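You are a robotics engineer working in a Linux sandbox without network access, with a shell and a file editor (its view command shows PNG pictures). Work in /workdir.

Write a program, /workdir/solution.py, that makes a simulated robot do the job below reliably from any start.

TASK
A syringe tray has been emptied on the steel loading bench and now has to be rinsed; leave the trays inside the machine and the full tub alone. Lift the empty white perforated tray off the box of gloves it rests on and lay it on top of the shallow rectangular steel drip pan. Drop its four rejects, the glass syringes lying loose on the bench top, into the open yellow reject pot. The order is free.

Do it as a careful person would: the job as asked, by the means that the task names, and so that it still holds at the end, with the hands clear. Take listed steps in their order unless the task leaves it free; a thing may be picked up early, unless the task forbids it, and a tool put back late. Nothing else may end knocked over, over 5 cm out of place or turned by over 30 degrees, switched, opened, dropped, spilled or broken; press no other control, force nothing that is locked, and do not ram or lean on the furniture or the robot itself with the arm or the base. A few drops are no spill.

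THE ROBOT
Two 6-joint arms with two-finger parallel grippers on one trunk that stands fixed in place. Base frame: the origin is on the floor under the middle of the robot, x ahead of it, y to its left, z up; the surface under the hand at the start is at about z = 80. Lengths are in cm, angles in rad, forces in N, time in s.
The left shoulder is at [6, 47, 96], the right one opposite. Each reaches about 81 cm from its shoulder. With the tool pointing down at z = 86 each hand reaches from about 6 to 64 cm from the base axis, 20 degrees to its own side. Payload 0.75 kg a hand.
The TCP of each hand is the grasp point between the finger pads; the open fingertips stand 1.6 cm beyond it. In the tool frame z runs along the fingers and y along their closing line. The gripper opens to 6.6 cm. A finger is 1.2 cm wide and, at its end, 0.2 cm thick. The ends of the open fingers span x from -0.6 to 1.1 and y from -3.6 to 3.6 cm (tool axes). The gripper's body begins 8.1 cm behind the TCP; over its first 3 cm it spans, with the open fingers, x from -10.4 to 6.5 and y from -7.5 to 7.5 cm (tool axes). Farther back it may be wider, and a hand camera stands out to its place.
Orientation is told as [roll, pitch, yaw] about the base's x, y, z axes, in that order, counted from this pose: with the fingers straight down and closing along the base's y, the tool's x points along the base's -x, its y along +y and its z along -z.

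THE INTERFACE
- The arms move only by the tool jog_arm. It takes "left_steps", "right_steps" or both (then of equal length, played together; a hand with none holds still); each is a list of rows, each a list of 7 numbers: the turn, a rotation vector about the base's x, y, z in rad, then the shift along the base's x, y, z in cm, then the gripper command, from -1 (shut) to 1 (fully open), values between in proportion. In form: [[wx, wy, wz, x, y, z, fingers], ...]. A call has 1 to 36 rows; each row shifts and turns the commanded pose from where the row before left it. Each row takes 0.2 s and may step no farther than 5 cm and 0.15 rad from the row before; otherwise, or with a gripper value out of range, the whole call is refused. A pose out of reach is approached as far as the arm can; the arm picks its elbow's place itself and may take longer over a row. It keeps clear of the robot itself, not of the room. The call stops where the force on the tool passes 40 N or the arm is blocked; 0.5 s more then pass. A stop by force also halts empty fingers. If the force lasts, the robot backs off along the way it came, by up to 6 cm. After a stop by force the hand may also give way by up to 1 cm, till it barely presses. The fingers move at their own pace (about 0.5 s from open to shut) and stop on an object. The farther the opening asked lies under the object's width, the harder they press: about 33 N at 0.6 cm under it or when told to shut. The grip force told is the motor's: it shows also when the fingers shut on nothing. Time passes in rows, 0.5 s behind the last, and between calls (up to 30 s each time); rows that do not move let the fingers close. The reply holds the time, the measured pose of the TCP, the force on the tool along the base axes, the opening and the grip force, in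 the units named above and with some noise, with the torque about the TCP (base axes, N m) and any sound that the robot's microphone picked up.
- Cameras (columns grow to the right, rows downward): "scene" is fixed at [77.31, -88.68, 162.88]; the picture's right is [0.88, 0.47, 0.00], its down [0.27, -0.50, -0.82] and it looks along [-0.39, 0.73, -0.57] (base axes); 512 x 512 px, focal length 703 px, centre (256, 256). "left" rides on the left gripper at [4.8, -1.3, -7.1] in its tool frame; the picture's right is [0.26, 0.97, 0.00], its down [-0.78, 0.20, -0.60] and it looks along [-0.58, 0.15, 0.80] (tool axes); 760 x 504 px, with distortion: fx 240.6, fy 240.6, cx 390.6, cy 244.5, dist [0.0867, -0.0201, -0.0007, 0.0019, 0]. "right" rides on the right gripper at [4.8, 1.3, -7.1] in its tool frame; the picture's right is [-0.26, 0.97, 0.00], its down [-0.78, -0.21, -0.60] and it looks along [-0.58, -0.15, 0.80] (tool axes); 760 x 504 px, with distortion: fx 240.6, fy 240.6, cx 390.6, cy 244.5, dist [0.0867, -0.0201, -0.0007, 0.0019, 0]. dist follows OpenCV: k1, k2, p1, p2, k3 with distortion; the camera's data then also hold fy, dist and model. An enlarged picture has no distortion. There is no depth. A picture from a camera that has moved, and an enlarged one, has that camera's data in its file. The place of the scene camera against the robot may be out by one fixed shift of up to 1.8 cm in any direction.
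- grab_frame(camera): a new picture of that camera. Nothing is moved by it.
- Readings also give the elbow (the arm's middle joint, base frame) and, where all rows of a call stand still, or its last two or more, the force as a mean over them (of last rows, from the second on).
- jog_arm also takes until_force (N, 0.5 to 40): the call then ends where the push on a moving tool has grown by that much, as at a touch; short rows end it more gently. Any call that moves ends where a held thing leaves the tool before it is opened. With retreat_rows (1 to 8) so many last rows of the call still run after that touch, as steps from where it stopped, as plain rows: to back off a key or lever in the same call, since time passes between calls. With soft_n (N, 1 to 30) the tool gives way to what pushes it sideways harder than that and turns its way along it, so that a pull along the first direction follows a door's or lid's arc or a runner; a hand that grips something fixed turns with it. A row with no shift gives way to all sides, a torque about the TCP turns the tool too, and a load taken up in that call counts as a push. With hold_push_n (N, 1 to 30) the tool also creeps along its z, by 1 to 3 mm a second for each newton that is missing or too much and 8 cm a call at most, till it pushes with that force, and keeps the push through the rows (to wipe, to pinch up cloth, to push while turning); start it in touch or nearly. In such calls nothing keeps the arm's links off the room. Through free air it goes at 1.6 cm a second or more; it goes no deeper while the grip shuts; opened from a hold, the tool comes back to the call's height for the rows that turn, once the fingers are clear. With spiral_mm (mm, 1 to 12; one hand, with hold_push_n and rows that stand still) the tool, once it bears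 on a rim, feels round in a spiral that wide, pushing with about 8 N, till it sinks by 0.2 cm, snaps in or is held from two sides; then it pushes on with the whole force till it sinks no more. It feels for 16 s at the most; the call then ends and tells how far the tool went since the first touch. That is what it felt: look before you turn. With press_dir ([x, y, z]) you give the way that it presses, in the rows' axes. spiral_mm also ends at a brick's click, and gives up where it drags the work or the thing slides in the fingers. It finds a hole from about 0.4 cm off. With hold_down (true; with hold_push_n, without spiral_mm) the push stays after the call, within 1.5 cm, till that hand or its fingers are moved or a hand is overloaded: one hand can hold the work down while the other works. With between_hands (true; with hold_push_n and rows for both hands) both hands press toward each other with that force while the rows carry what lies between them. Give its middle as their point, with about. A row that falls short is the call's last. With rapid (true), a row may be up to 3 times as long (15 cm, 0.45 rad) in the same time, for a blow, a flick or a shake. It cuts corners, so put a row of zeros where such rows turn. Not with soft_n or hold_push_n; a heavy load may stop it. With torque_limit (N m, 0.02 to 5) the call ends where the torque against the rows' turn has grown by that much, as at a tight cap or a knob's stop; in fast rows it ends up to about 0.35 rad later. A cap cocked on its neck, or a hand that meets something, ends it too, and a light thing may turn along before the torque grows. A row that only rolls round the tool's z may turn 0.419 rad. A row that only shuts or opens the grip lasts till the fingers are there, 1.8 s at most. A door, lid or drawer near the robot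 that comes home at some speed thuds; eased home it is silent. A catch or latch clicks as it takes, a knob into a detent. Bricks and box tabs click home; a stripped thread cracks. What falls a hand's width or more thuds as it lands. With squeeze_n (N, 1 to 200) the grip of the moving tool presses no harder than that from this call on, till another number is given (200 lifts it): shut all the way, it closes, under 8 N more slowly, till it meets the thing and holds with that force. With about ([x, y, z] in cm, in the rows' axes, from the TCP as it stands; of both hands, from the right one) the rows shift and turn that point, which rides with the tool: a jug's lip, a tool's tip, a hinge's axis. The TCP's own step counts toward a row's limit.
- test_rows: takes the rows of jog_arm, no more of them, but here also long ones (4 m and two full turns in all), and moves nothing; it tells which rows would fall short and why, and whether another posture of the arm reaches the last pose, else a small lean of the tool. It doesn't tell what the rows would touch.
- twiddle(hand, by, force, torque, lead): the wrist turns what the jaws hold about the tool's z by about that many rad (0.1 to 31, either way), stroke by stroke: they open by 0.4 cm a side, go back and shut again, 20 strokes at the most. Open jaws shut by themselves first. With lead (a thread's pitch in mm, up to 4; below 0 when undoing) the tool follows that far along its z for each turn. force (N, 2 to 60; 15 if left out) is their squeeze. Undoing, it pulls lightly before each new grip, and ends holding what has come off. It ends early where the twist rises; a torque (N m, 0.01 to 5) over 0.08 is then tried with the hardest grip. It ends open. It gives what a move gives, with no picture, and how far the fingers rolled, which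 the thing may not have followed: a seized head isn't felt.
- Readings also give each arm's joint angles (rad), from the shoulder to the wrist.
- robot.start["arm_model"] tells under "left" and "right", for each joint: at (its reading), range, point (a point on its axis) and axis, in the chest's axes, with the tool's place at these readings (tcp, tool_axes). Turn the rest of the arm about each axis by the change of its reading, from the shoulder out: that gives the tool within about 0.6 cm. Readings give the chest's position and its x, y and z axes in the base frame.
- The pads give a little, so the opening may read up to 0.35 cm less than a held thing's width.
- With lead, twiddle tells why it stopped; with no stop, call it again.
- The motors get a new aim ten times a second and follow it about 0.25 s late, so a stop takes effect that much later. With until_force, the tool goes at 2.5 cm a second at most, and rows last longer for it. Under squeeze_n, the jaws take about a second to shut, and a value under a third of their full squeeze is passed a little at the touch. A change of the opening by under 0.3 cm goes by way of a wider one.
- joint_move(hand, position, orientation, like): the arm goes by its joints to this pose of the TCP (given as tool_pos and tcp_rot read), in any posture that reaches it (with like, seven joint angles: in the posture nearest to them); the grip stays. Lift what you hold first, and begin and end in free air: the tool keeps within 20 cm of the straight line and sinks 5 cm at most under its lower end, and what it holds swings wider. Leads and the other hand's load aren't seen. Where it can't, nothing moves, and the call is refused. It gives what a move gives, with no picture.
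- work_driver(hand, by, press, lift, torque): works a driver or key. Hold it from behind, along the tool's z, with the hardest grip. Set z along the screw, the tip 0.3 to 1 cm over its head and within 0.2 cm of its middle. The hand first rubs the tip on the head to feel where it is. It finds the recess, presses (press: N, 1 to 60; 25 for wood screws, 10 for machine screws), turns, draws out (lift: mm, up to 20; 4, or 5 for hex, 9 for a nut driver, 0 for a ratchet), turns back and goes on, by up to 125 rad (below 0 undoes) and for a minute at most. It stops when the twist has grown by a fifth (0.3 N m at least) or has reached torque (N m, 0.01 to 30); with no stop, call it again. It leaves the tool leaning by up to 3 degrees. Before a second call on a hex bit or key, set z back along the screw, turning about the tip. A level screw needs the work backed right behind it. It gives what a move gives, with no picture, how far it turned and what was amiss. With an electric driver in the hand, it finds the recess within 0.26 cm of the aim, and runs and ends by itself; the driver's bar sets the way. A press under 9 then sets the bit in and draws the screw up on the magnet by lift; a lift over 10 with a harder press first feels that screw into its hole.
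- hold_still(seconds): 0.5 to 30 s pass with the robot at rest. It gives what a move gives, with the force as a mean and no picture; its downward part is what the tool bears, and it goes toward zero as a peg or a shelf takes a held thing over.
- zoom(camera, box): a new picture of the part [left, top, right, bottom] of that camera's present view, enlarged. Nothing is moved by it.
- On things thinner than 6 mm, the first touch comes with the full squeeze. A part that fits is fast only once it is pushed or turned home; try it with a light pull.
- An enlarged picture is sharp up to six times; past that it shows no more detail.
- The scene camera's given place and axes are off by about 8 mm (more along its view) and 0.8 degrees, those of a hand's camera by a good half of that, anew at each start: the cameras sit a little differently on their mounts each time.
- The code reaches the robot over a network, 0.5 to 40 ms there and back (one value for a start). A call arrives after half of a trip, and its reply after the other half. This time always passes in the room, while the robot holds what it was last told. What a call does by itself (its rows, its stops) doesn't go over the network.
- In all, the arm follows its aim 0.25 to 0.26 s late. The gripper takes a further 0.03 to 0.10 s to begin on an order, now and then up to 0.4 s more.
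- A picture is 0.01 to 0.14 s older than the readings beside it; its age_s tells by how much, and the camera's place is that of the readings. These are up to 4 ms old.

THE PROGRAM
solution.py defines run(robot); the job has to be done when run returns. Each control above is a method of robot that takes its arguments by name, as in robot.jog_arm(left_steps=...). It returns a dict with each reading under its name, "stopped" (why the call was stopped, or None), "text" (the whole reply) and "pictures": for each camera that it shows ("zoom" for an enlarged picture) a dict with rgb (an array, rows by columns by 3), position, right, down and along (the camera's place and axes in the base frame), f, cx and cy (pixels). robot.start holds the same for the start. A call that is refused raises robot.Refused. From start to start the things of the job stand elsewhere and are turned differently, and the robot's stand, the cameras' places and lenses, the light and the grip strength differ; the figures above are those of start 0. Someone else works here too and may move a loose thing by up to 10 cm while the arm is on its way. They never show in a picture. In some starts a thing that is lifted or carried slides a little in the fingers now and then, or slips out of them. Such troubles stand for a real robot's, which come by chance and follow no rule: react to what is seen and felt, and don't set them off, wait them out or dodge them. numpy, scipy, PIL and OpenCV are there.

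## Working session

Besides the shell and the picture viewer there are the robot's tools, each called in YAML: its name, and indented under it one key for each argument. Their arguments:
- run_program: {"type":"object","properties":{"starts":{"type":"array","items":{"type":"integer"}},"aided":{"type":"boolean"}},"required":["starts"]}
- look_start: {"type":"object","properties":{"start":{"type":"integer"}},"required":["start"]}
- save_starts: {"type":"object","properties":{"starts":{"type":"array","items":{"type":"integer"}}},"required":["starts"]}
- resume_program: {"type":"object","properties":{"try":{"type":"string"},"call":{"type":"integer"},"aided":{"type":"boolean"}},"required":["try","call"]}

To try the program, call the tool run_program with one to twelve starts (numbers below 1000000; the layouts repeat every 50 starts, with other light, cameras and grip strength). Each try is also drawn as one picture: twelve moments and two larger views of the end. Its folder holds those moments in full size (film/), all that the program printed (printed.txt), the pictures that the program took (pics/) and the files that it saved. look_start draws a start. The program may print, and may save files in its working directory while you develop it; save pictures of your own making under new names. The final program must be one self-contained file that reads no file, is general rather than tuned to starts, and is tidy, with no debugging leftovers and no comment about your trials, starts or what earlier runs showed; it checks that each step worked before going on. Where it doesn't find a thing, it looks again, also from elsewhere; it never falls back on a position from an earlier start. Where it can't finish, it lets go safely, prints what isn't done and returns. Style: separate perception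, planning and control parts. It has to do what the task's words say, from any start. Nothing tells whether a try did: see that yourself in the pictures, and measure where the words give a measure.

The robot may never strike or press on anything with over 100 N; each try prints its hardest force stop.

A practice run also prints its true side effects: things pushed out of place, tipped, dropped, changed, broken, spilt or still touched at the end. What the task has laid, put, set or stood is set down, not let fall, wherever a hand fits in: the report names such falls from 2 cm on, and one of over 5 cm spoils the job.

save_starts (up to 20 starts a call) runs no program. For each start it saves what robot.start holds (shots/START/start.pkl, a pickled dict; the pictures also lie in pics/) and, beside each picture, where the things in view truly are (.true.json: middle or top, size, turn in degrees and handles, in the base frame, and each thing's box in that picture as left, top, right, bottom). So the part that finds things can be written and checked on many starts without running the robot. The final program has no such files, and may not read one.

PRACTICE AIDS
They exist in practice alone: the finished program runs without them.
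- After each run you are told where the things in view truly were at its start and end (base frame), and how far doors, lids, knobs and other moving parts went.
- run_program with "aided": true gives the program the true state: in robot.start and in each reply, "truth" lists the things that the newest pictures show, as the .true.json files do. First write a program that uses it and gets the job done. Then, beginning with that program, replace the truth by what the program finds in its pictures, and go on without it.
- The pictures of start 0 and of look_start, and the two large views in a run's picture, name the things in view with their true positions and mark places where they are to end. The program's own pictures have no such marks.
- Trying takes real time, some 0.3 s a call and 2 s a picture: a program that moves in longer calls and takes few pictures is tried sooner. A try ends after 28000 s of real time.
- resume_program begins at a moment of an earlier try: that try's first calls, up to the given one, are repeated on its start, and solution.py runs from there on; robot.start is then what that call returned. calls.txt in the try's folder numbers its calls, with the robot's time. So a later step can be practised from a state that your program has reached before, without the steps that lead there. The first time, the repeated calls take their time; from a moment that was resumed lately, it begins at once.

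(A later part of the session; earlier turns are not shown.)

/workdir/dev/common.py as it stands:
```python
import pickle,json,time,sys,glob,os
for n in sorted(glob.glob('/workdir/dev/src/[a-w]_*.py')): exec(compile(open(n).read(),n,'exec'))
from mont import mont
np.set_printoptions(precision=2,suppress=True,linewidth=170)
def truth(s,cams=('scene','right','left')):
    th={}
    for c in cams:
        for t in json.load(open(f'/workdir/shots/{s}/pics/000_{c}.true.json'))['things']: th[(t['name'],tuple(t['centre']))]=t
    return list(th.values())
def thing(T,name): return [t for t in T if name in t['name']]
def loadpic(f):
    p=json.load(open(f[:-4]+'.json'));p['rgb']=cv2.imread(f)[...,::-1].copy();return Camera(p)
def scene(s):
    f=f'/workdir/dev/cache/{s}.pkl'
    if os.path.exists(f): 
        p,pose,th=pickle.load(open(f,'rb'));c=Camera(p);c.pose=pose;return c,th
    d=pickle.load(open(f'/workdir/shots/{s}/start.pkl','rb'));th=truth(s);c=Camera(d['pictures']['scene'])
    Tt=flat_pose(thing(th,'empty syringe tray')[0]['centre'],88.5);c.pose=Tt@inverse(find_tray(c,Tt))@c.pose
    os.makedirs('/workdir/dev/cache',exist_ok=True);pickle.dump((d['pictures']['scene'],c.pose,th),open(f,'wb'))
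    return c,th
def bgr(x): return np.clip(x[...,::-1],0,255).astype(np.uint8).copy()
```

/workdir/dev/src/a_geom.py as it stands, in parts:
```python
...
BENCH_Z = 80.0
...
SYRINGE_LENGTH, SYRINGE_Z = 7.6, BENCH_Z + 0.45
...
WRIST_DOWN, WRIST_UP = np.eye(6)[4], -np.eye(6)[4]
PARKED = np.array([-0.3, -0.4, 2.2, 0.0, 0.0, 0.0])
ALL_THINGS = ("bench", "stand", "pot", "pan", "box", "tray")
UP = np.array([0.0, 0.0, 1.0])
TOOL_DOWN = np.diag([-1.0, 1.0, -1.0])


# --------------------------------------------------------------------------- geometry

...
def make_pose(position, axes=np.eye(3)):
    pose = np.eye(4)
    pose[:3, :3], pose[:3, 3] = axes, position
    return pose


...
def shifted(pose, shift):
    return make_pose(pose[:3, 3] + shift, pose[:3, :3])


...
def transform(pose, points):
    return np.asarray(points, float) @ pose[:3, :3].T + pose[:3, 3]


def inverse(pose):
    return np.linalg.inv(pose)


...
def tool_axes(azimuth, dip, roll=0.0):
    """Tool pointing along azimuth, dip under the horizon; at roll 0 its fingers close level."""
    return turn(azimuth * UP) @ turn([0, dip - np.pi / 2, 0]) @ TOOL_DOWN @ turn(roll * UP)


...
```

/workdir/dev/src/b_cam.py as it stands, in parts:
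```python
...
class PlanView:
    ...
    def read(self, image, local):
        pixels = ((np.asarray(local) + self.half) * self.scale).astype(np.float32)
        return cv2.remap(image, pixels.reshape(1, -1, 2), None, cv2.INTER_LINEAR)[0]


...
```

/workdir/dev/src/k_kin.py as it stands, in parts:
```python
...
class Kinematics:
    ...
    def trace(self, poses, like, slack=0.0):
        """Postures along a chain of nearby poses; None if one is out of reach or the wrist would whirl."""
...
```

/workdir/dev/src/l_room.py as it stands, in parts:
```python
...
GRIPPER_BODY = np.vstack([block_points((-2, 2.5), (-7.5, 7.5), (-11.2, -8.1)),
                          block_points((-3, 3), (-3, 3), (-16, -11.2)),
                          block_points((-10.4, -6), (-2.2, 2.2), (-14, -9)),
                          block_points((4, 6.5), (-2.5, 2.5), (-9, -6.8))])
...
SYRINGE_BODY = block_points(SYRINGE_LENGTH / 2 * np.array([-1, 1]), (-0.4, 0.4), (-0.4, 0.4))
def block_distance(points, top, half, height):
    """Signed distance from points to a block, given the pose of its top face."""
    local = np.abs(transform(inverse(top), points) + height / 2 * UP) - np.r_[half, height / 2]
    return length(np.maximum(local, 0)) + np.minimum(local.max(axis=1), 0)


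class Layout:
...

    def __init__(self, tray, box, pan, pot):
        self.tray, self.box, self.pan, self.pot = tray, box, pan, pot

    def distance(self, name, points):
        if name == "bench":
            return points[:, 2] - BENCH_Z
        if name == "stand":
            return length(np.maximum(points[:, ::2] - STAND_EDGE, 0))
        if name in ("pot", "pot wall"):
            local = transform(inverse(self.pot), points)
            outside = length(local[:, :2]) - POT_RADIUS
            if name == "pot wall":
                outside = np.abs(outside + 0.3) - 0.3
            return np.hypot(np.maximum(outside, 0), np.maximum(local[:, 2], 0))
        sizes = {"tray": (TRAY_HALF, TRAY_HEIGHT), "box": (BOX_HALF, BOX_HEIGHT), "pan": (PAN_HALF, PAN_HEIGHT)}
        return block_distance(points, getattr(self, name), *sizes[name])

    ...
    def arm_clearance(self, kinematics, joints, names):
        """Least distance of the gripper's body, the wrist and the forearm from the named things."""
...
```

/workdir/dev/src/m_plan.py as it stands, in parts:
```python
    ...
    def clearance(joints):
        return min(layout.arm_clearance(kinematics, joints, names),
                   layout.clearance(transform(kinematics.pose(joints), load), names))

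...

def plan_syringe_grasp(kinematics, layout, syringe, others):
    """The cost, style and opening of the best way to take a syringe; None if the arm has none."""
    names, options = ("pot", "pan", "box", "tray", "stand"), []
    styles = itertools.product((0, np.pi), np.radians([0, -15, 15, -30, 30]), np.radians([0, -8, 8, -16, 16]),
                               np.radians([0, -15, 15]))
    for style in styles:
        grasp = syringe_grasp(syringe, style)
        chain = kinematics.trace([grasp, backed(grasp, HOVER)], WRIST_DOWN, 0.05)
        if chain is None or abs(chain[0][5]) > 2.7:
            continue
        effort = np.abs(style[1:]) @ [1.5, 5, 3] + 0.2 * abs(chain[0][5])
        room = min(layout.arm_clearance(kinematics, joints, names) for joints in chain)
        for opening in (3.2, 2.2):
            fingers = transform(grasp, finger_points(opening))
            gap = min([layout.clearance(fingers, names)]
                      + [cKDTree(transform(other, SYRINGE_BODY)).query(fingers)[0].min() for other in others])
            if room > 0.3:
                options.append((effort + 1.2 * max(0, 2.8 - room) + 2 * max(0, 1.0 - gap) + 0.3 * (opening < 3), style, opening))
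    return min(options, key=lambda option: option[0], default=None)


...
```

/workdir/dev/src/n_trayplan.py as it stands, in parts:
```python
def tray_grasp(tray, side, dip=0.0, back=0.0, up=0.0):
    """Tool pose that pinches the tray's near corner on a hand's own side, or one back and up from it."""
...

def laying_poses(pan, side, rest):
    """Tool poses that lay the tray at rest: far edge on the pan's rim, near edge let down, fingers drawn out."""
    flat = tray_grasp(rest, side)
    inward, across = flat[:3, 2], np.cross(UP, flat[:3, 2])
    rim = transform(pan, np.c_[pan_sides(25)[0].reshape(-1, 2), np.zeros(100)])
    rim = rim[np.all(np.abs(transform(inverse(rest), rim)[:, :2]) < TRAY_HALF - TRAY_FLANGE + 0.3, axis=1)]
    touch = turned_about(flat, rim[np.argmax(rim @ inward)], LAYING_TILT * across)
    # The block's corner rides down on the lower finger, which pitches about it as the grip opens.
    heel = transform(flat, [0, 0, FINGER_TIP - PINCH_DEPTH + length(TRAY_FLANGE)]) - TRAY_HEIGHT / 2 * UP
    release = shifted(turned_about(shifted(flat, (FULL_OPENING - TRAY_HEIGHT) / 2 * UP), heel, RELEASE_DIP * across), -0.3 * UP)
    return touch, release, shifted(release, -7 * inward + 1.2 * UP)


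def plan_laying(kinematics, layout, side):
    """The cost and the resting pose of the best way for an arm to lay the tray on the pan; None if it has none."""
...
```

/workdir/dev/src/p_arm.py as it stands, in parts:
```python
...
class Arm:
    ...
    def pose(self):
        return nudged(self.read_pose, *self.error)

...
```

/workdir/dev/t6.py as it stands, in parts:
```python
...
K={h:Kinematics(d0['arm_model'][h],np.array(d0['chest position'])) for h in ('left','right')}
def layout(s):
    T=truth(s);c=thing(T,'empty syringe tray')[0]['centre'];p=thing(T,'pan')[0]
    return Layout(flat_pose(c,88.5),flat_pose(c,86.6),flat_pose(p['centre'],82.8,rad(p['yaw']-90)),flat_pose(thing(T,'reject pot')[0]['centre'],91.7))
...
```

View /workdir/start0/pics/000_scene.png

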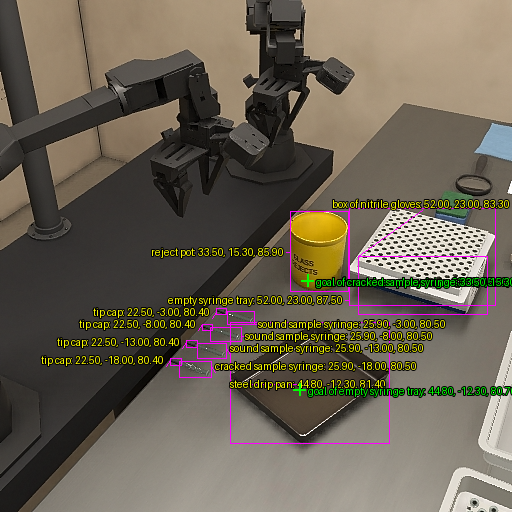

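```bash
cd /workdir; ls runs | tail -20; ls runs/012_start2/pics | head -80 | tr '\n' ' '; cat runs/012_start2/printed.txt | cut -c1-220 | head -70
```

```text
002_start1
004_start0
005_start2
006_start2
007_start2
008_start8
009_start2
010_start2
011_start2
012_start2
000_left.json 000_left.png 000_right.json 000_right.png 000_scene.json 000_scene.png 001_zoom.json 001_zoom.png 002_scene.json 002_scene.png 009_zoom.json 009_zoom.png 012_left.json 012_left.png 014_left.json 014_left.png 019_left.json 019_left.png 021_zoom.json 021_zoom.png 024_zoom.json 024_zoom.png 027_zoom.json 027_zoom.png 030_right.json 030_right.png 032_right.json 032_right.png 037_right.json 037_right.png 039_zoom.json 039_zoom.png 041_zoom.json 041_zoom.png 046_zoom.json 046_zoom.png 047_zoom.json 047_zoom.png 049_zoom.json 049_zoom.png 052_zoom.json 052_zoom.png 054_zoom.json 054_zoom.png 056_zoom.json 056_zoom.png 059_zoom.json 059_zoom.png 060_right.json 060_right.png 062_zoom.json 062_zoom.png 063_right.json 063_right.png 065_zoom.json 065_zoom.png 066_right.json 066_right.png 067_zoom.json 067_zoom.png 070_zoom.json 070_zoom.png 072_zoom.json 072_zoom.png layout [52.86 22.79 88.5 ] [47.31 -5.11 82.8 ] [32.   15.18 91.7 ]
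   r t=7.6 n=24  p=[ 42.35 -58.   105.62] w=6.6 gf=0.1 F=[12. -2.  4.] q=[-0.31 -0.39  2.19  0.05  0.52 -0.05] 
   r t=9.5 n=0 joint_move p=[ 46.68 -59.76 123.77] w=6.6 gf=0.0 F=[ 4. -2.  4.] q=[-0.3  -0.39  2.2   0.02 -0.49 -0.03] 
   l t=14.5 n=22  p=[ 42.37  58.19 105.49] w=6.58 gf=0.0 F=[13.  6.  5.] q=[-0.29 -0.39  2.19 -0.04  0.51  0.04] 
   l t=16.4 n=0 joint_move p=[ 46.76  59.65 123.71] w=6.58 gf=0.1 F=[5. 4. 5.] q=[-0.3  -0.39  2.2  -0.   -0.48  0.  ] 
   scene tray (array([52.86, 22.79, 88.5 ]), array([ 0. , -0. ,  0.7]))
   l t=24.4 n=35  p=[39.1  37.73 95.35] w=6.58 gf=0.2 F=[ 5. -0.  6.] q=[-0.24 -0.    2.65 -1.2  -1.14  2.03] 
   hand tray (array([53.97, 25.12, 90.18]), array([-2.6, -1.3,  4.4]))
   err [-0.13 -1.63 -0.77] [ 2.57  1.32 -3.77]
   l t=25.9 n=4  p=[39.47 38.76 91.03] w=6.58 gf=0.1 F=[-1. -2.  8.] q=[-0.28  0.25  2.65 -1.11 -1.29  1.81] 
   hand tray (array([53.18, 23.25, 88.06]), array([ 0.9, -0.1,  1.2]))
   err [-0.3  -1.92 -0.53] [ 1.7   1.33 -4.37]
   l t=27.5 n=4  p=[39.84 39.17 88.08] w=6.58 gf=0.1 F=[-7. -4.  9.] q=[-0.29  0.4   2.63 -1.07 -1.34  1.69] 
   l t=29.0 n=5  p=[43.06 36.07 88.07] w=6.58 gf=0.1 F=[-10.   1.   7.] q=[-0.12  0.43  2.55 -0.9  -1.3   1.7 ] 
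   l t=30.6 n=5  p=[45.02 33.8  87.9 ] w=6.58 gf=0.1 F=[-10.   1.   6.] q=[-0.01  0.43  2.48 -0.81 -1.23  1.74] 
   l t=32.2 n=4 {'squeeze_n': 200} p=[45.28 33.73 88.49] w=2.21 gf=33.1 F=[-9.  2.  8.] q=[-0.01  0.43  2.48 -0.81 -1.25  1.74] 
   scene tray (array([53.02, 22.76, 88.55]), array([ 0.8, -0. ,  0.6]))
   l t=36.4 n=17  p=[ 45.07  33.64 101.18] w=1.65 gf=33.2 F=[ -0.   2. -14.] q=[-0.01  0.03  2.48 -0.89 -1.12  2.08] 
   scene tray (array([ 53.31,  22.85, 100.27]), array([2. , 2.5, 1.6]))
   err [-0.05 -1.91 -1.18] [ 2.87  0.37 -3.61]
   l t=38.0 n=4  p=[ 44.78  33.56 104.23] w=1.65 gf=33.1 F=[ -1.  -1. -14.] q=[-0.02 -0.03  2.46 -0.91 -1.13  2.15] 
   l t=40.8 n=11  p=[ 42.1   14.29 105.12] w=1.65 gf=33.3 F=[-10.  11.  -0.] q=[ 0.7   0.07  2.31 -0.11 -0.86  1.65] 
   scene tray (array([ 50.35,   2.6 , 105.18]), array([ 1.8, -1.8, -1.1]))
   r t=47.1 n=27  p=[ 36.56 -12.24 110.92] w=6.6 gf=0.1 F=[ 1. -0.  6.] q=[ 0.88 -0.15  2.31  0.13 -0.63  1.46] 
   hand tray (array([ 49.26,   2.97, 103.66]), array([-1.3, -1.3, -0.1]))
   err [ 0.77 -0.51  0.59] [ 3.06 -0.48 -0.99]
   r t=48.7 n=4  p=[ 36.19 -11.37 105.79] w=6.6 gf=0.2 F=[1. 1. 7.] q=[ 0.89 -0.04  2.36  0.06 -0.75  1.49] 
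   hand tray (array([ 48.08,   2.59, 105.13]), array([ 1.8, -1.8, -1.1]))
   err [ 3.04 -0.5   0.65] [ 3.03 -0.44 -1.03]
   r t=50.4 n=4  p=[ 34.16 -11.36 102.9 ] w=6.6 gf=0.1 F=[4. 1. 8.] q=[ 0.94  0.01  2.44  0.12 -0.87  1.46] 
   r t=51.9 n=5  p=[ 36.67  -8.07 102.2 ] w=6.6 gf=0.1 F=[-9. -9.  2.] q=[ 0.94  0.13  2.29  0.12 -0.84  1.46] 
   r t=53.4 n=5  p=[ 39.18  -5.94 102.93] w=6.6 gf=0.1 F=[-9. -9.  3.] q=[ 0.92  0.19  2.16  0.1  -0.78  1.47] 
   r t=55.2 n=4 {'squeeze_n': 200} p=[ 39.22  -5.9  102.9 ] w=1.84 gf=33.3 F=[-7. -8.  4.] q=[ 0.92  0.2   2.16  0.09 -0.79  1.47] 
   scene tray (array([ 50.5 ,   2.42, 105.33]), array([ 1.8, -1.8, -1. ]))
   l t=57.2 n=4  p=[ 42.23  14.1  105.26] w=6.58 gf=0.1 F=[-2.  3. -1.] q=[ 0.71  0.07  2.3  -0.1  -0.86  1.64] 
   scene tray (array([ 50.77,   2.71, 105.57]), array([ 0.6, -1.2, -0.2]))
   l t=59.5 n=7  p=[ 37.17  19.94 104.7 ] w=6.58 gf=0.1 F=[ 10. -11.  -4.] q=[ 0.65 -0.13  2.57 -0.17 -0.92  1.68] 
   l t=66.2 n=30  p=[ 46.81  59.82 123.75] w=6.58 gf=0.0 F=[ 2.  1. -9.] q=[-0.34 -0.39  2.19 -0.18 -0.47  0.17] 
   scene tray (array([ 50.85,   2.74, 105.54]), array([ 0.5, -1. , -0.2]))
   pan None
   rest (array([46.83, -5.74, 84.7 ]), array([0., 0., 4.]))
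   r t=70.0 n=10  p=[ 36.37 -14.24  97.28] w=0.42 gf=32.7 F=[2. 1. 8.] q=[ 0.75  0.06  2.46 -0.25 -0.76  1.7 ] 
   scene tray (array([47.14, -4.49, 97.39]), array([-7.6,  6.4,  4.5]))
   err [3.5  0.09 1.28] [2.2  0.18 0.05]
   r t=72.4 n=8  p=[ 36.24 -15.01  90.98] w=0.42 gf=32.8 F=[3. 3. 7.] q=[ 0.73  0.27  2.5  -0.21 -0.99  1.63] 
   scene tray (array([47.54, -4.79, 90.57]), array([-8.6,  7.9,  4.5]))
   err [4.05 0.58 1.09] [1.93 0.93 0.26]
   r t=74.1 n=4  p=[ 35.91 -15.5   88.58] w=0.42 gf=33.7 F=[4. 3. 6.] q=[ 0.74  0.37  2.51 -0.18 -1.1   1.58] 
   scene tray (array([47.47, -5.52, 88.29]), array([-8.7,  7. ,  3.5]))
   err [4.14 0.47 1.13] [ 1.85  0.74 -0.05]
   r t=75.5 n=3  p=[ 35.55 -15.52  87.11] w=0.42 gf=32.9 F=[-3. -3.  8.] q=[ 0.74  0.43  2.51 -0.18 -1.16  1.57] 
   scene tray (array([47.06, -5.49, 86.88]), array([-8.5,  6.8,  3.8]))
   aim (array([47.17, -5.29, 86.83]), array([-8.5,  7. ,  4. ]))
   r t=77.8 n=7  p=[ 35.48 -15.32  85.37] w=3.44 gf=0.0 F=[-6. -5. -1.] q=[ 0.75  0.43  2.49 -0.18 -1.05  1.58] 
   scene tray (array([46.9 , -5.54, 85.41]), array([-3.3,  1.9,  3.5]))
   r t=80.0 n=7  p=[ 35.92 -15.08  84.01] w=5.05 gf=0.1 F=[ -4.  -4. -11.] q=[ 0.75  0.42  2.46 -0.18 -0.9   1.59] 
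   scene tray (array([47.  , -5.63, 84.7 ]), array([ 0. , -0. ,  4.1]))
   r t=82.2 n=6  p=[ 36.02 -14.82  83.44] w=6.58 gf=0.0 F=[ -4.  -4. -12.] q=[ 0.76  0.4   2.43 -0.19 -0.78  1.61] 
   scene tray (array([47.  , -5.63, 84.7 ]), array([0. , 0. , 4.1]))
   scene tray (array([47.  , -5.63, 84.7 ]), array([0. , 0. , 4.1]))
   r t=85.4 n=10  p=[ 32.21 -20.09  85.48] w=6.58 gf=0.1 F=[  8.   7. -11.] q=[ 0.71  0.25  2.67 -0.22 -0.88  1.59] 
   scene tray (array([47.  , -5.63, 84.7 ]), array([ 0. , -0. ,  4.1]))
   r t=87.4 n=6  p=[ 31.65 -20.34  99.3 ] w=6.58 gf=0.1 F=[ 2. -1. -8.] q=[ 0.7  -0.35  2.55 -0.94 -0.23  2.38] 
   scene tray (array([47.  , -5.63, 84.7 ]), array([ 0. , -0. ,  4.1]))
```

```bash
cd /workdir/dev; cat mont.py; cat t6.py; python3 mont.py 2 760 $(ls ../runs/012_start2/pics/*_left.png ../runs/012_start2/pics/*_right.png | grep -v 000_ | head -6)
```

```text
import sys,cv2,numpy as np
def mont(files,out,cols=3,w=None):
    ims=[cv2.imread(f) if isinstance(f,str) else f for f in files]
    if w: ims=[cv2.resize(i,(w,int(i.shape[0]*w/i.shape[1])),interpolation=cv2.INTER_AREA) for i in ims]
    H=max(i.shape[0] for i in ims);W=max(i.shape[1] for i in ims)
    rows=(len(ims)+cols-1)//cols
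    o=np.zeros((rows*H,cols*W,3),np.uint8)
    for k,i in enumerate(ims):
        o[k//cols*H:k//cols*H+i.shape[0],k%cols*W:k%cols*W+i.shape[1]]=i
        if isinstance(files[k],str): cv2.putText(o,files[k].split('/')[-1][:-4],(k%cols*W+3,k//cols*H+14),0,.5,(0,255,0),1)
    cv2.imwrite(out,o)
if __name__=='__main__':
    mont(sys.argv[3:],'/workdir/dev/m.png',int(sys.argv[1]),int(sys.argv[2]) or None)
from common import *
rad=np.radians
d0=pickle.load(open('/workdir/shots/0/start.pkl','rb'))
K={h:Kinematics(d0['arm_model'][h],np.array(d0['chest position'])) for h in ('left','right')}
def layout(s):
    T=truth(s);c=thing(T,'empty syringe tray')[0]['centre'];p=thing(T,'pan')[0]
    return Layout(flat_pose(c,88.5),flat_pose(c,86.6),flat_pose(p['centre'],82.8,rad(p['yaw']-90)),flat_pose(thing(T,'reject pot')[0]['centre'],91.7))
def release(Ly,az,dip,roll,off,back=0):
    u=heading(az);ax=tool_axes(az,dip,roll)
    tip=Ly.pan[:3,3]-u*(10.8+off+back);tip[2]=82.8-3.4*np.sin(dip)-.3
    down=ax[:,1]*-np.sign(ax[2,1])
    return make_pose(tip-3.3*down-1.6*ax[:,2],ax)
if __name__=='__main__':
  print(K['left'].limits,K['left'].shoulder)
  for s in range(40):
    Ly=layout(s);out=[]
    for h in ('left',):
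      for dip in (24,34):
       for roll in (-1,1):
        line=''
        for az in range(-130,31,5):
            best=-9
            for off in (0,1,2):
                P=[release(Ly,rad(az),rad(dip),roll*np.pi/2,off,b) for b in (0,4)]
                q=[K[h].solve(p,[0,0,0,0,-1],-9) for p in P]
                if any(x is None or x[2]<K[h].limits[2,0] or x[2]>K[h].limits[2,1] for x in q): continue
                c=min(Ly.arm_clearance(K[h],x,('pot','box','stand')) for x in q)
                f=Ly.clearance(transform(P[0],finger_points(6.6)),('pan','box'))
                best=max(best,c if f>.6 else -5)
            line+=' ' if best==-9 else 'f' if best==-5 else '.' if best<.5 else str(min(9,int(best+.5)))
        out.append(line)
    print('%2d'%s,'|'.join(out))
```

View /workdir/dev/m.png

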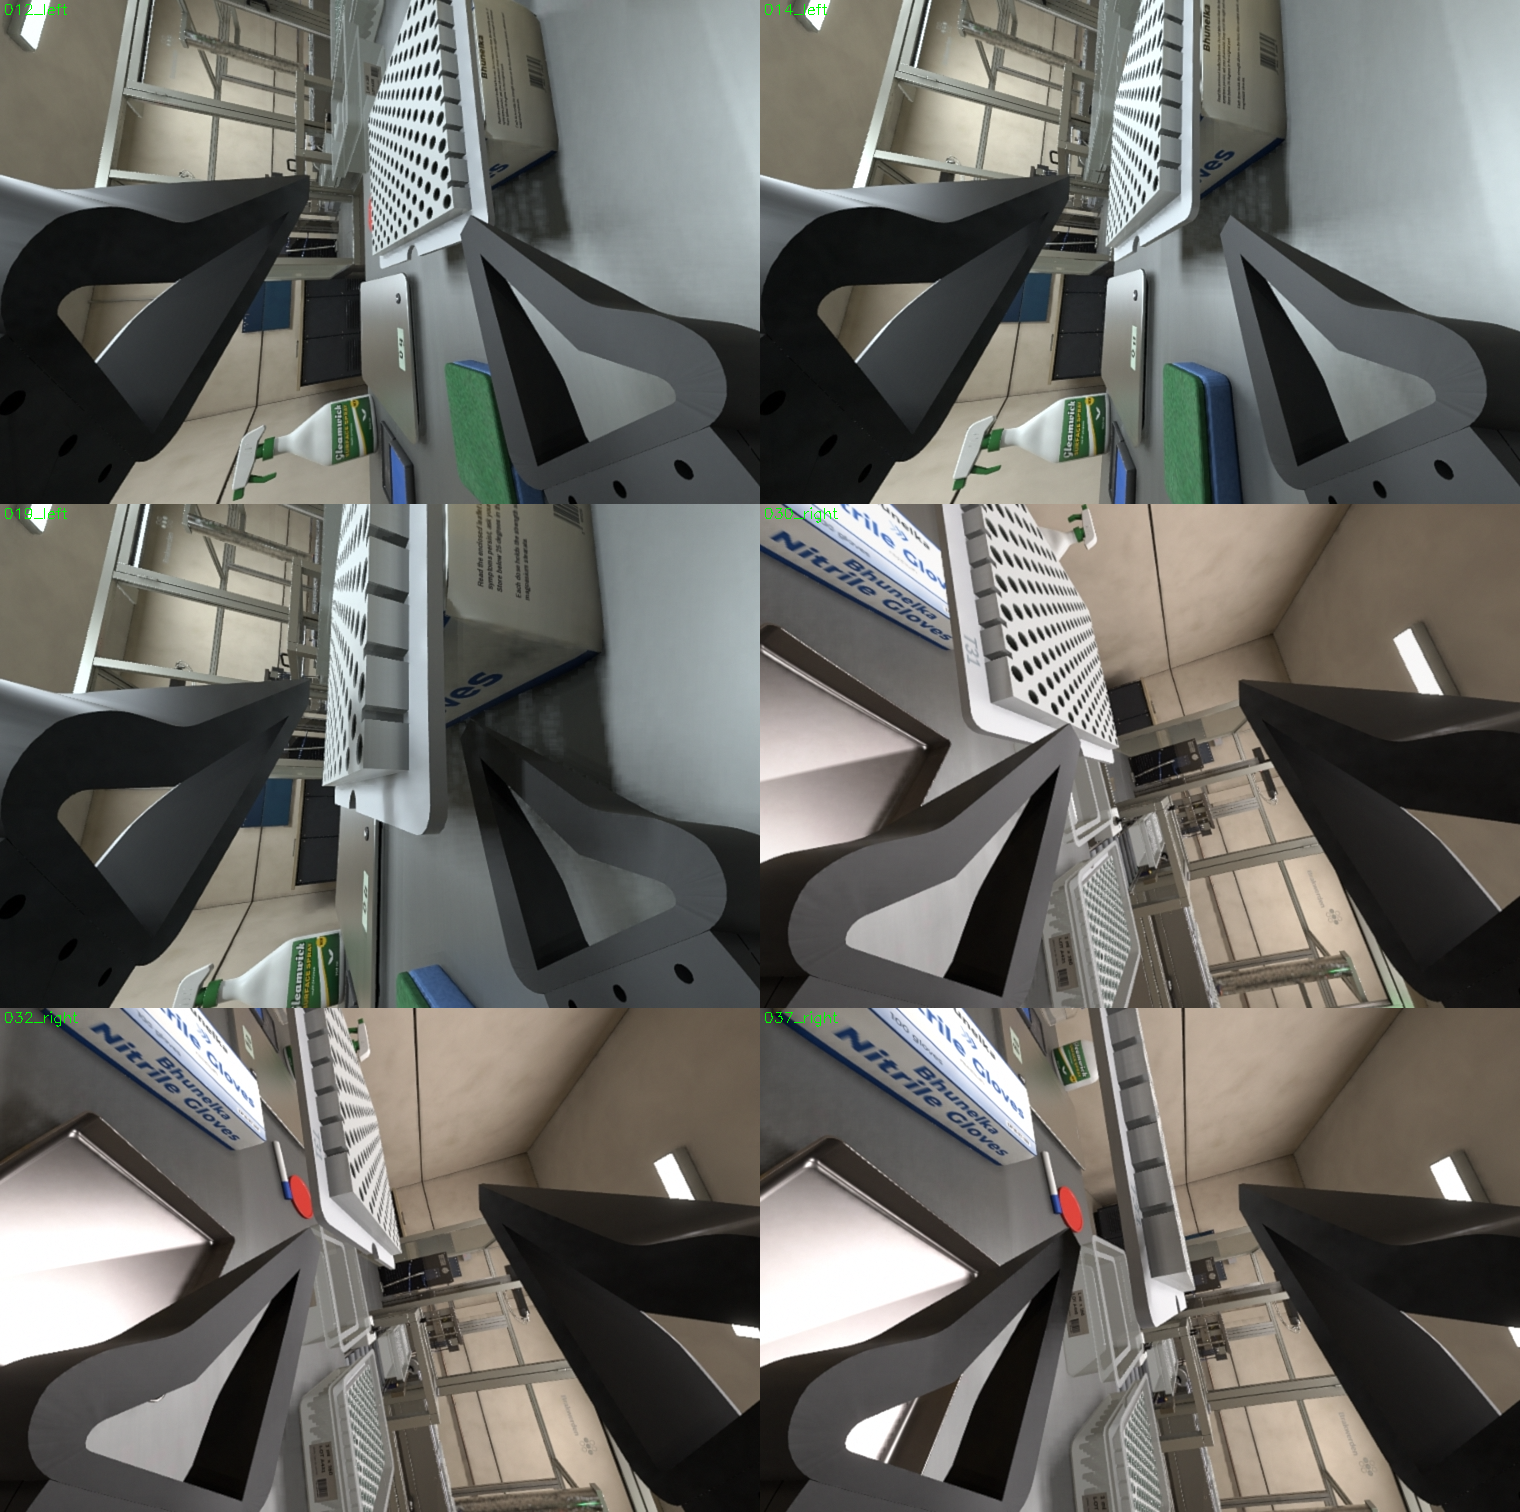

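```bash
cd /workdir/dev; cp -r src src_v1; python3 - <<'E'
import re
def sub(f,a,b,c=1):
    s=open(f).read(); assert a in s,(f,a); open(f,'w').write(s.replace(a,b,c))
sub('src/a_geom.py','ALL_THINGS = ("bench", "stand", "pot", "pan", "box", "tray")','''ALL_THINGS = ("bench", "stand", "pot", "pan", "box", "tray")
BESIDE_TRAY = ALL_THINGS[:-1]
REJECTS = 4
WORK_CENTRE, WORK_HALF = np.array([48.0, 0.0]), np.array([32.0, 48.0])
HANDOVER_XY, HANDOVER_Z = np.array([50.0, 0.0]), BENCH_Z + 24
EMPTY_WIDTH = 0.25''')
sub('src/l_room.py','''    def __init__(self, tray, box, pan, pot):
        self.tray, self.box, self.pan, self.pot = tray, box, pan, pot
''','''    def __init__(self, tray=None, box=None, pan=None, pot=None):
        self.tray, self.box, self.pan, self.pot = tray, box, pan, pot
''')
sub('src/l_room.py','''        if name in ("pot", "pot wall"):
            local = transform(inverse(self.pot), points)
''','''        top = getattr(self, name.split()[0])
        if top is None:
            return np.full(len(points), np.inf)
        if name in ("pot", "pot wall"):
            local = transform(inverse(top), points)
''')
sub('src/l_room.py','block_distance(points, getattr(self, name), *sizes[name])','block_distance(points, top, *sizes[name])')
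E
cat >> src/m_plan.py <<'E'
def plan_relay(giver, taker, layout, syringe, style, others):
    """Where one arm can set a syringe down so that the other can take it from there; None if there is no room."""
    options = []
    for x, y in itertools.product((2, 5), range(-8, 9, 4)):
        spot = make_pose([syringe[0, 3] + x, y, SYRINGE_Z], syringe[:3, :3])
        body = transform(spot, SYRINGE_BODY)
        room = min([layout.clearance(body, ("pot", "pan", "box", "tray"))]
                   + [cKDTree(transform(other, SYRINGE_BODY)).query(body)[0].min() for other in others])
        plans = [plan_syringe_grasp(arm, layout, spot, others, styles) for arm, styles in ((giver, [style]), (taker, None))
                 ] if room > 2 else [None]
        if None not in plans:
            options.append((plans[0][0] + plans[1][0], spot))
    return min(options, key=lambda option: option[0], default=(0, None))[1]


def lookouts(side):
    """Tool poses from which a hand's camera overlooks the bench, the stretch before the robot first."""
    sign = 1 if side == "left" else -1
    return [make_pose([x, sign * y, BENCH_Z + height], tool_axes(0, np.radians(dip)))
            for x, y, height, dip in ((26, 10, 24, 95), (26, 26, 24, 95), (40, 10, 27, 90), (42, 28, 27, 90))]


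E
python3 - <<'E'
def sub(f,a,b,c=1):
    s=open(f).read(); assert a in s,(f,a); open(f,'w').write(s.replace(a,b,c))
f='/workdir/dev/src/m_plan.py'
sub(f,'def plan_syringe_grasp(kinematics, layout, syringe, others):','def plan_syringe_grasp(kinematics, layout, syringe, others, styles=None):')
sub(f,'''    styles = itertools.product((0, np.pi), np.radians([0, -15, 15, -30, 30]), np.radians([0, -8, 8, -16, 16]),
                               np.radians([0, -15, 15]))
''','''    styles = styles or itertools.product((0, np.pi), np.radians([0, -15, 15, -30, 30]),
                                         np.radians([0, -8, 8, -16, 16]), np.radians([0, -15, 15]))
''')
f='/workdir/dev/src/n_trayplan.py'
sub(f,'def laying_poses(','''def held_tray(tool, side):
    """Pose of the tray that a hand holds by its corner."""
    return tool @ inverse(tray_grasp(np.eye(4), side))


def plan_pinch(kinematics, layout, side):
    """The cost and dip of the best way for an arm to take the resting tray; None if it has none."""
    for dip in np.radians([12, 18]):
        poses = [tray_grasp(layout.tray, side, dip, back, up) for back, up in ((8, 7), (7.5, 0), (0, 0))]
        chain = kinematics.trace(poses + [tray_grasp(shifted(layout.tray, 15 * UP), side)], WRIST_UP, 0.02)
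        if chain is not None:
            room = min(layout.arm_clearance(kinematics, joints, BESIDE_TRAY) for joints in chain)
            print('      pinch', side, round(np.degrees(dip)), round(room, 1))  #dbg
            if room > 1:
                return max(0, 4 - layout.clearance(transform(poses[1], GRIPPER_BODY), ["pot"])) + dip, dip
    return None


def laying_poses(''')
E
cat > t11.py <<'E'
from t6 import *
for s in range(40):
    Ly=layout(s)
    import io,contextlib
    with contextlib.redirect_stdout(io.StringIO()) as o:
        P={h:plan_pinch(K[h],Ly,h) for h in K}
    L={h:plan_laying(K[h],Ly,h) for h in K}
    print(s,Ly.pot[:2,3],Ly.tray[:2,3],Ly.pan[:2,3],{h:P[h] and round(P[h][0],1) for h in K},{h:L[h] and round(L[h][0],1) for h in K},o.getvalue().split())
print(K['right'].pose(PARKED+.5*WRIST_DOWN)[:3,3])
E
python3 t11.py
```

```text
0 [33.5 15.3] [52. 23.] [ 44.8 -12.3] {'left': np.float64(0.2), 'right': None} {'left': None, 'right': np.float64(1.9)} ['pinch', 'left', '12', '1.9', 'pinch', 'right', '12', '0.0', 'pinch', 'right', '18', '0.0']
1 [33.3 14.6] [52. 18.] [ 44.  -18.1] {'left': np.float64(0.2), 'right': None} {'left': np.float64(5.0), 'right': np.float64(1.6)} ['pinch', 'left', '12', '1.9', 'pinch', 'right', '12', '0.8', 'pinch', 'right', '18', '0.7']
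2 [31.3 15.6] [52. 23.] [45.9 -4.8] {'left': np.float64(0.2), 'right': None} {'left': None, 'right': np.float64(1.5)} ['pinch', 'left', '12', '1.9', 'pinch', 'right', '12', '0.0', 'pinch', 'right', '18', '0.0']
3 [35.9 27.4] [57. 28.] [ 60.2 -12.8] {'left': np.float64(0.2), 'right': None} {'left': np.float64(1.3), 'right': np.float64(1.0)} ['pinch', 'left', '12', '1.9']
4 [32.6 20.4] [57. 23.] [60.2 -7.5] {'left': np.float64(0.2), 'right': np.float64(0.2)} {'left': np.float64(1.7), 'right': np.float64(1.1)} ['pinch', 'left', '12', '1.9', 'pinch', 'right', '12', '1.9']
5 [29.   7.8] [52. 18.] [ 52.6 -18.7] {'left': np.float64(0.2), 'right': None} {'left': None, 'right': np.float64(1.4)} ['pinch', 'left', '12', '1.9', 'pinch', 'right', '12', '0.0', 'pinch', 'right', '18', '0.0']
6 [32.3 14. ] [57. 18.] [ 54.5 -14.6] {'left': np.float64(0.2), 'right': np.float64(0.2)} {'left': np.float64(1.8), 'right': np.float64(1.3)} ['pinch', 'left', '12', '1.9', 'pinch', 'right', '12', '1.9']
7 [28.1 15.4] [52. 18.] [ 44.5 -10.1] {'left': np.float64(0.2), 'right': np.float64(0.2)} {'left': None, 'right': np.float64(2.1)} ['pinch', 'left', '12', '1.9', 'pinch', 'right', '12', '1.9']
8 [32.5 16.9] [52. 18.] [ 48.  -20.5] {'left': np.float64(0.2), 'right': np.float64(0.2)} {'left': np.float64(1.7), 'right': np.float64(1.3)} ['pinch', 'left', '12', '1.9', 'pinch', 'right', '12', '1.9']
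9 [28.8 20.9] [52. 23.] [ 50.  -11.9] {'left': np.float64(0.2), 'right': np.float64(0.2)} {'left': np.float64(2.7), 'right': np.float64(1.0)} ['pinch', 'left', '12', '1.9', 'pinch', 'right', '12', '1.9']
10 [32.8 20.2] [52. 28.] [46.7 -7.9] {'left': np.float64(0.2), 'right': None} {'left': None, 'right': np.float64(1.3)} ['pinch', 'left', '12', '1.9', 'pinch', 'right', '12', '0.0', 'pinch', 'right', '18', '0.0']
11 [32.3 23.7] [57. 28.] [47.8 -7.9] {'left': np.float64(0.2), 'right': None} {'left': np.float64(2.8), 'right': np.float64(1.6)} ['pinch', 'left', '12', '1.9']
12 [32.3 22.7] [57. 28.] [ 56.5 -13.7] {'left': np.float64(0.2), 'right': None} {'left': np.float64(1.4), 'right': np.float64(0.8)} ['pinch', 'left', '12', '1.9']
13 [28.3 18.8] [52. 28.] [54.2  5.5] {'left': np.float64(0.2), 'right': None} {'left': None, 'right': np.float64(0.5)} ['pinch', 'left', '12', '1.9', 'pinch', 'right', '12', '0.0', 'pinch', 'right', '18', '0.0']
14 [30.1 19.5] [52. 23.] [45.3 -2.5] {'left': np.float64(0.2), 'right': np.float64(0.2)} {'left': None, 'right': np.float64(1.3)} ['pinch', 'left', '12', '1.9', 'pinch', 'right', '12', '1.3']
15 [27.2  8.6] [52. 18.] [47.2 -1.9] {'left': np.float64(0.2), 'right': None} {'left': None, 'right': np.float64(1.1)} ['pinch', 'left', '12', '1.9', 'pinch', 'right', '12', '-0.2', 'pinch', 'right', '18', '0.1']
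16 [28.3 17.3] [52. 23.] [55.3  2.5] {'left': np.float64(0.2), 'right': np.float64(0.2)} {'left': None, 'right': np.float64(0.6)} ['pinch', 'left', '12', '1.9', 'pinch', 'right', '12', '1.9']
17 [31.3  7.4] [52. 23.] [56.4 -9.7] {'left': np.float64(0.2), 'right': None} {'left': None, 'right': np.float64(1.5)} ['pinch', 'left', '12', '1.9', 'pinch', 'right', '12', '-3.4', 'pinch', 'right', '18', '-3.0']
18 [26.   9.4] [52. 23.] [52.9 -1.1] {'left': np.float64(0.2), 'right': None} {'left': None, 'right': np.float64(1.1)} ['pinch', 'left', '12', '1.9', 'pinch', 'right', '12', '0.0', 'pinch', 'right', '18', '0.0']
19 [26.4 17.7] [52. 23.] [51.3 -6.6] {'left': np.float64(0.2), 'right': np.float64(0.2)} {'left': np.float64(2.8), 'right': np.float64(1.5)} ['pinch', 'left', '12', '1.9', 'pinch', 'right', '12', '1.9']
20 [27.2 12.5] [52. 23.] [49.8  0. ] {'left': np.float64(0.2), 'right': None} {'left': None, 'right': np.float64(1.6)} ['pinch', 'left', '12', '1.9', 'pinch', 'right', '12', '0.0', 'pinch', 'right', '18', '0.0']
21 [29.8 10.1] [52. 23.] [59.5  3.6] {'left': np.float64(0.2), 'right': None} {'left': None, 'right': np.float64(0.9)} ['pinch', 'left', '12', '1.9', 'pinch', 'right', '12', '-0.4', 'pinch', 'right', '18', '-0.5']
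22 [33.3  8. ] [52. 23.] [ 45.8 -13.2] {'left': np.float64(0.2), 'right': None} {'left': None, 'right': np.float64(1.5)} ['pinch', 'left', '12', '1.9', 'pinch', 'right', '12', '-3.1', 'pinch', 'right', '18', '-2.9']
23 [26.9 13.2] [52. 23.] [ 42.3 -10.5] {'left': np.float64(0.2), 'right': None} {'left': None, 'right': np.float64(1.5)} ['pinch', 'left', '12', '1.9', 'pinch', 'right', '12', '-0.1', 'pinch', 'right', '18', '0.5']
24 [30.  11.1] [52. 23.] [53.8 -8.7] {'left': np.float64(0.2), 'right': None} {'left': np.float64(4.0), 'right': np.float64(1.2)} ['pinch', 'left', '12', '1.9', 'pinch', 'right', '12', '0.0', 'pinch', 'right', '18', '0.0']
25 [36.3 13.1] [57. 23.] [ 58.2 -15.4] {'left': np.float64(0.2), 'right': None} {'left': np.float64(2.4), 'right': np.float64(1.0)} ['pinch', 'left', '12', '1.9', 'pinch', 'right', '12', '0.0', 'pinch', 'right', '18', '0.0']
26 [30.9 10.4] [52. 23.] [ 55.1 -17.6] {'left': np.float64(0.2), 'right': None} {'left': np.float64(4.2), 'right': np.float64(0.4)} ['pinch', 'left', '12', '1.9', 'pinch', 'right', '12', '-0.4', 'pinch', 'right', '18', '-0.5']
27 [37.4 11.3] [57. 28.] [ 60.9 -14.3] {'left': np.float64(0.2), 'right': None} {'left': np.float64(3.7), 'right': np.float64(0.6)} ['pinch', 'left', '12', '1.9']
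28 [32.2 11. ] [52. 23.] [55.7  1.5] {'left': np.float64(0.2), 'right': None} {'left': None, 'right': np.float64(1.0)} ['pinch', 'left', '12', '1.9', 'pinch', 'right', '12', '-0.0', 'pinch', 'right', '18', '-0.2']
29 [30.3  9. ] [52. 18.] [59.3 -0.9] {'left': np.float64(0.2), 'right': None} {'left': None, 'right': np.float64(2.4)} ['pinch', 'left', '12', '1.9', 'pinch', 'right', '12', '0.0', 'pinch', 'right', '18', '0.0']
30 [30.5 18. ] [52. 23.] [49.7 -4. ] {'left': np.float64(0.2), 'right': None} {'left': np.float64(4.1), 'right': np.float64(1.1)} ['pinch', 'left', '12', '1.9', 'pinch', 'right', '12', '0.9', 'pinch', 'right', '18', '0.9']
31 [33.6 20.5] [57. 23.] [ 63.7 -13.4] {'left': np.float64(0.2), 'right': np.float64(0.2)} {'left': np.float64(1.9), 'right': np.float64(0.9)} ['pinch', 'left', '12', '1.9', 'pinch', 'right', '12', '1.9']
32 [31.9 19.3] [52. 23.] [ 46.8 -14.6] {'left': np.float64(0.2), 'right': np.float64(0.2)} {'left': np.float64(2.7), 'right': np.float64(1.8)} ['pinch', 'left', '12', '1.9', 'pinch', 'right', '12', '1.1']
33 [30.3 19.1] [52. 23.] [47.7 -5.7] {'left': np.float64(0.2), 'right': None} {'left': None, 'right': np.float64(1.7)} ['pinch', 'left', '12', '1.9', 'pinch', 'right', '12', '0.7', 'pinch', 'right', '18', '1.0']
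34 [28.8 16.2] [52. 28.] [ 47.  -12.1] {'left': np.float64(0.2), 'right': None} {'left': np.float64(4.1), 'right': np.float64(1.4)} ['pinch', 'left', '12', '1.9', 'pinch', 'right', '12', '0.0', 'pinch', 'right', '18', '0.0']
35 [35.  23.1] [57. 28.] [ 51.8 -11. ] {'left': np.float64(0.2), 'right': None} {'left': np.float64(1.3), 'right': np.float64(1.2)} ['pinch', 'left', '12', '1.9']
36 [32.1  8.8] [52. 23.] [ 48.9 -16.4] {'left': np.float64(0.2), 'right': None} {'left': np.float64(4.4), 'right': np.float64(1.2)} ['pinch', 'left', '12', '1.9', 'pinch', 'right', '12', '-2.2', 'pinch', 'right', '18', '-2.2']
37 [27.6  5.6] [52. 18.] [53.9 -8.7] {'left': np.float64(0.2), 'right': None} {'left': None, 'right': np.float64(0.7)} ['pinch', 'left', '12', '1.9', 'pinch', 'right', '12', '0.0', 'pinch', 'right', '18', '0.0']
38 [31.1 22.7] [52. 28.] [ 48.3 -10.2] {'left': np.float64(0.2), 'right': None} {'left': np.float64(3.2), 'right': np.float64(1.0)} ['pinch', 'left', '12', '1.9', 'pinch', 'right', '12', '0.3', 'pinch', 'right', '18', '0.3']
39 [30.3 17.7] [52. 28.] [44.9 -9.3] {'left': np.float64(0.2), 'right': None} {'left': None, 'right': np.float64(1.3)} ['pinch', 'left', '12', '1.9', 'pinch', 'right', '12', '0.0', 'pinch', 'right', '18', '0.0']
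[ 42.23 -58.21 105.83]
```

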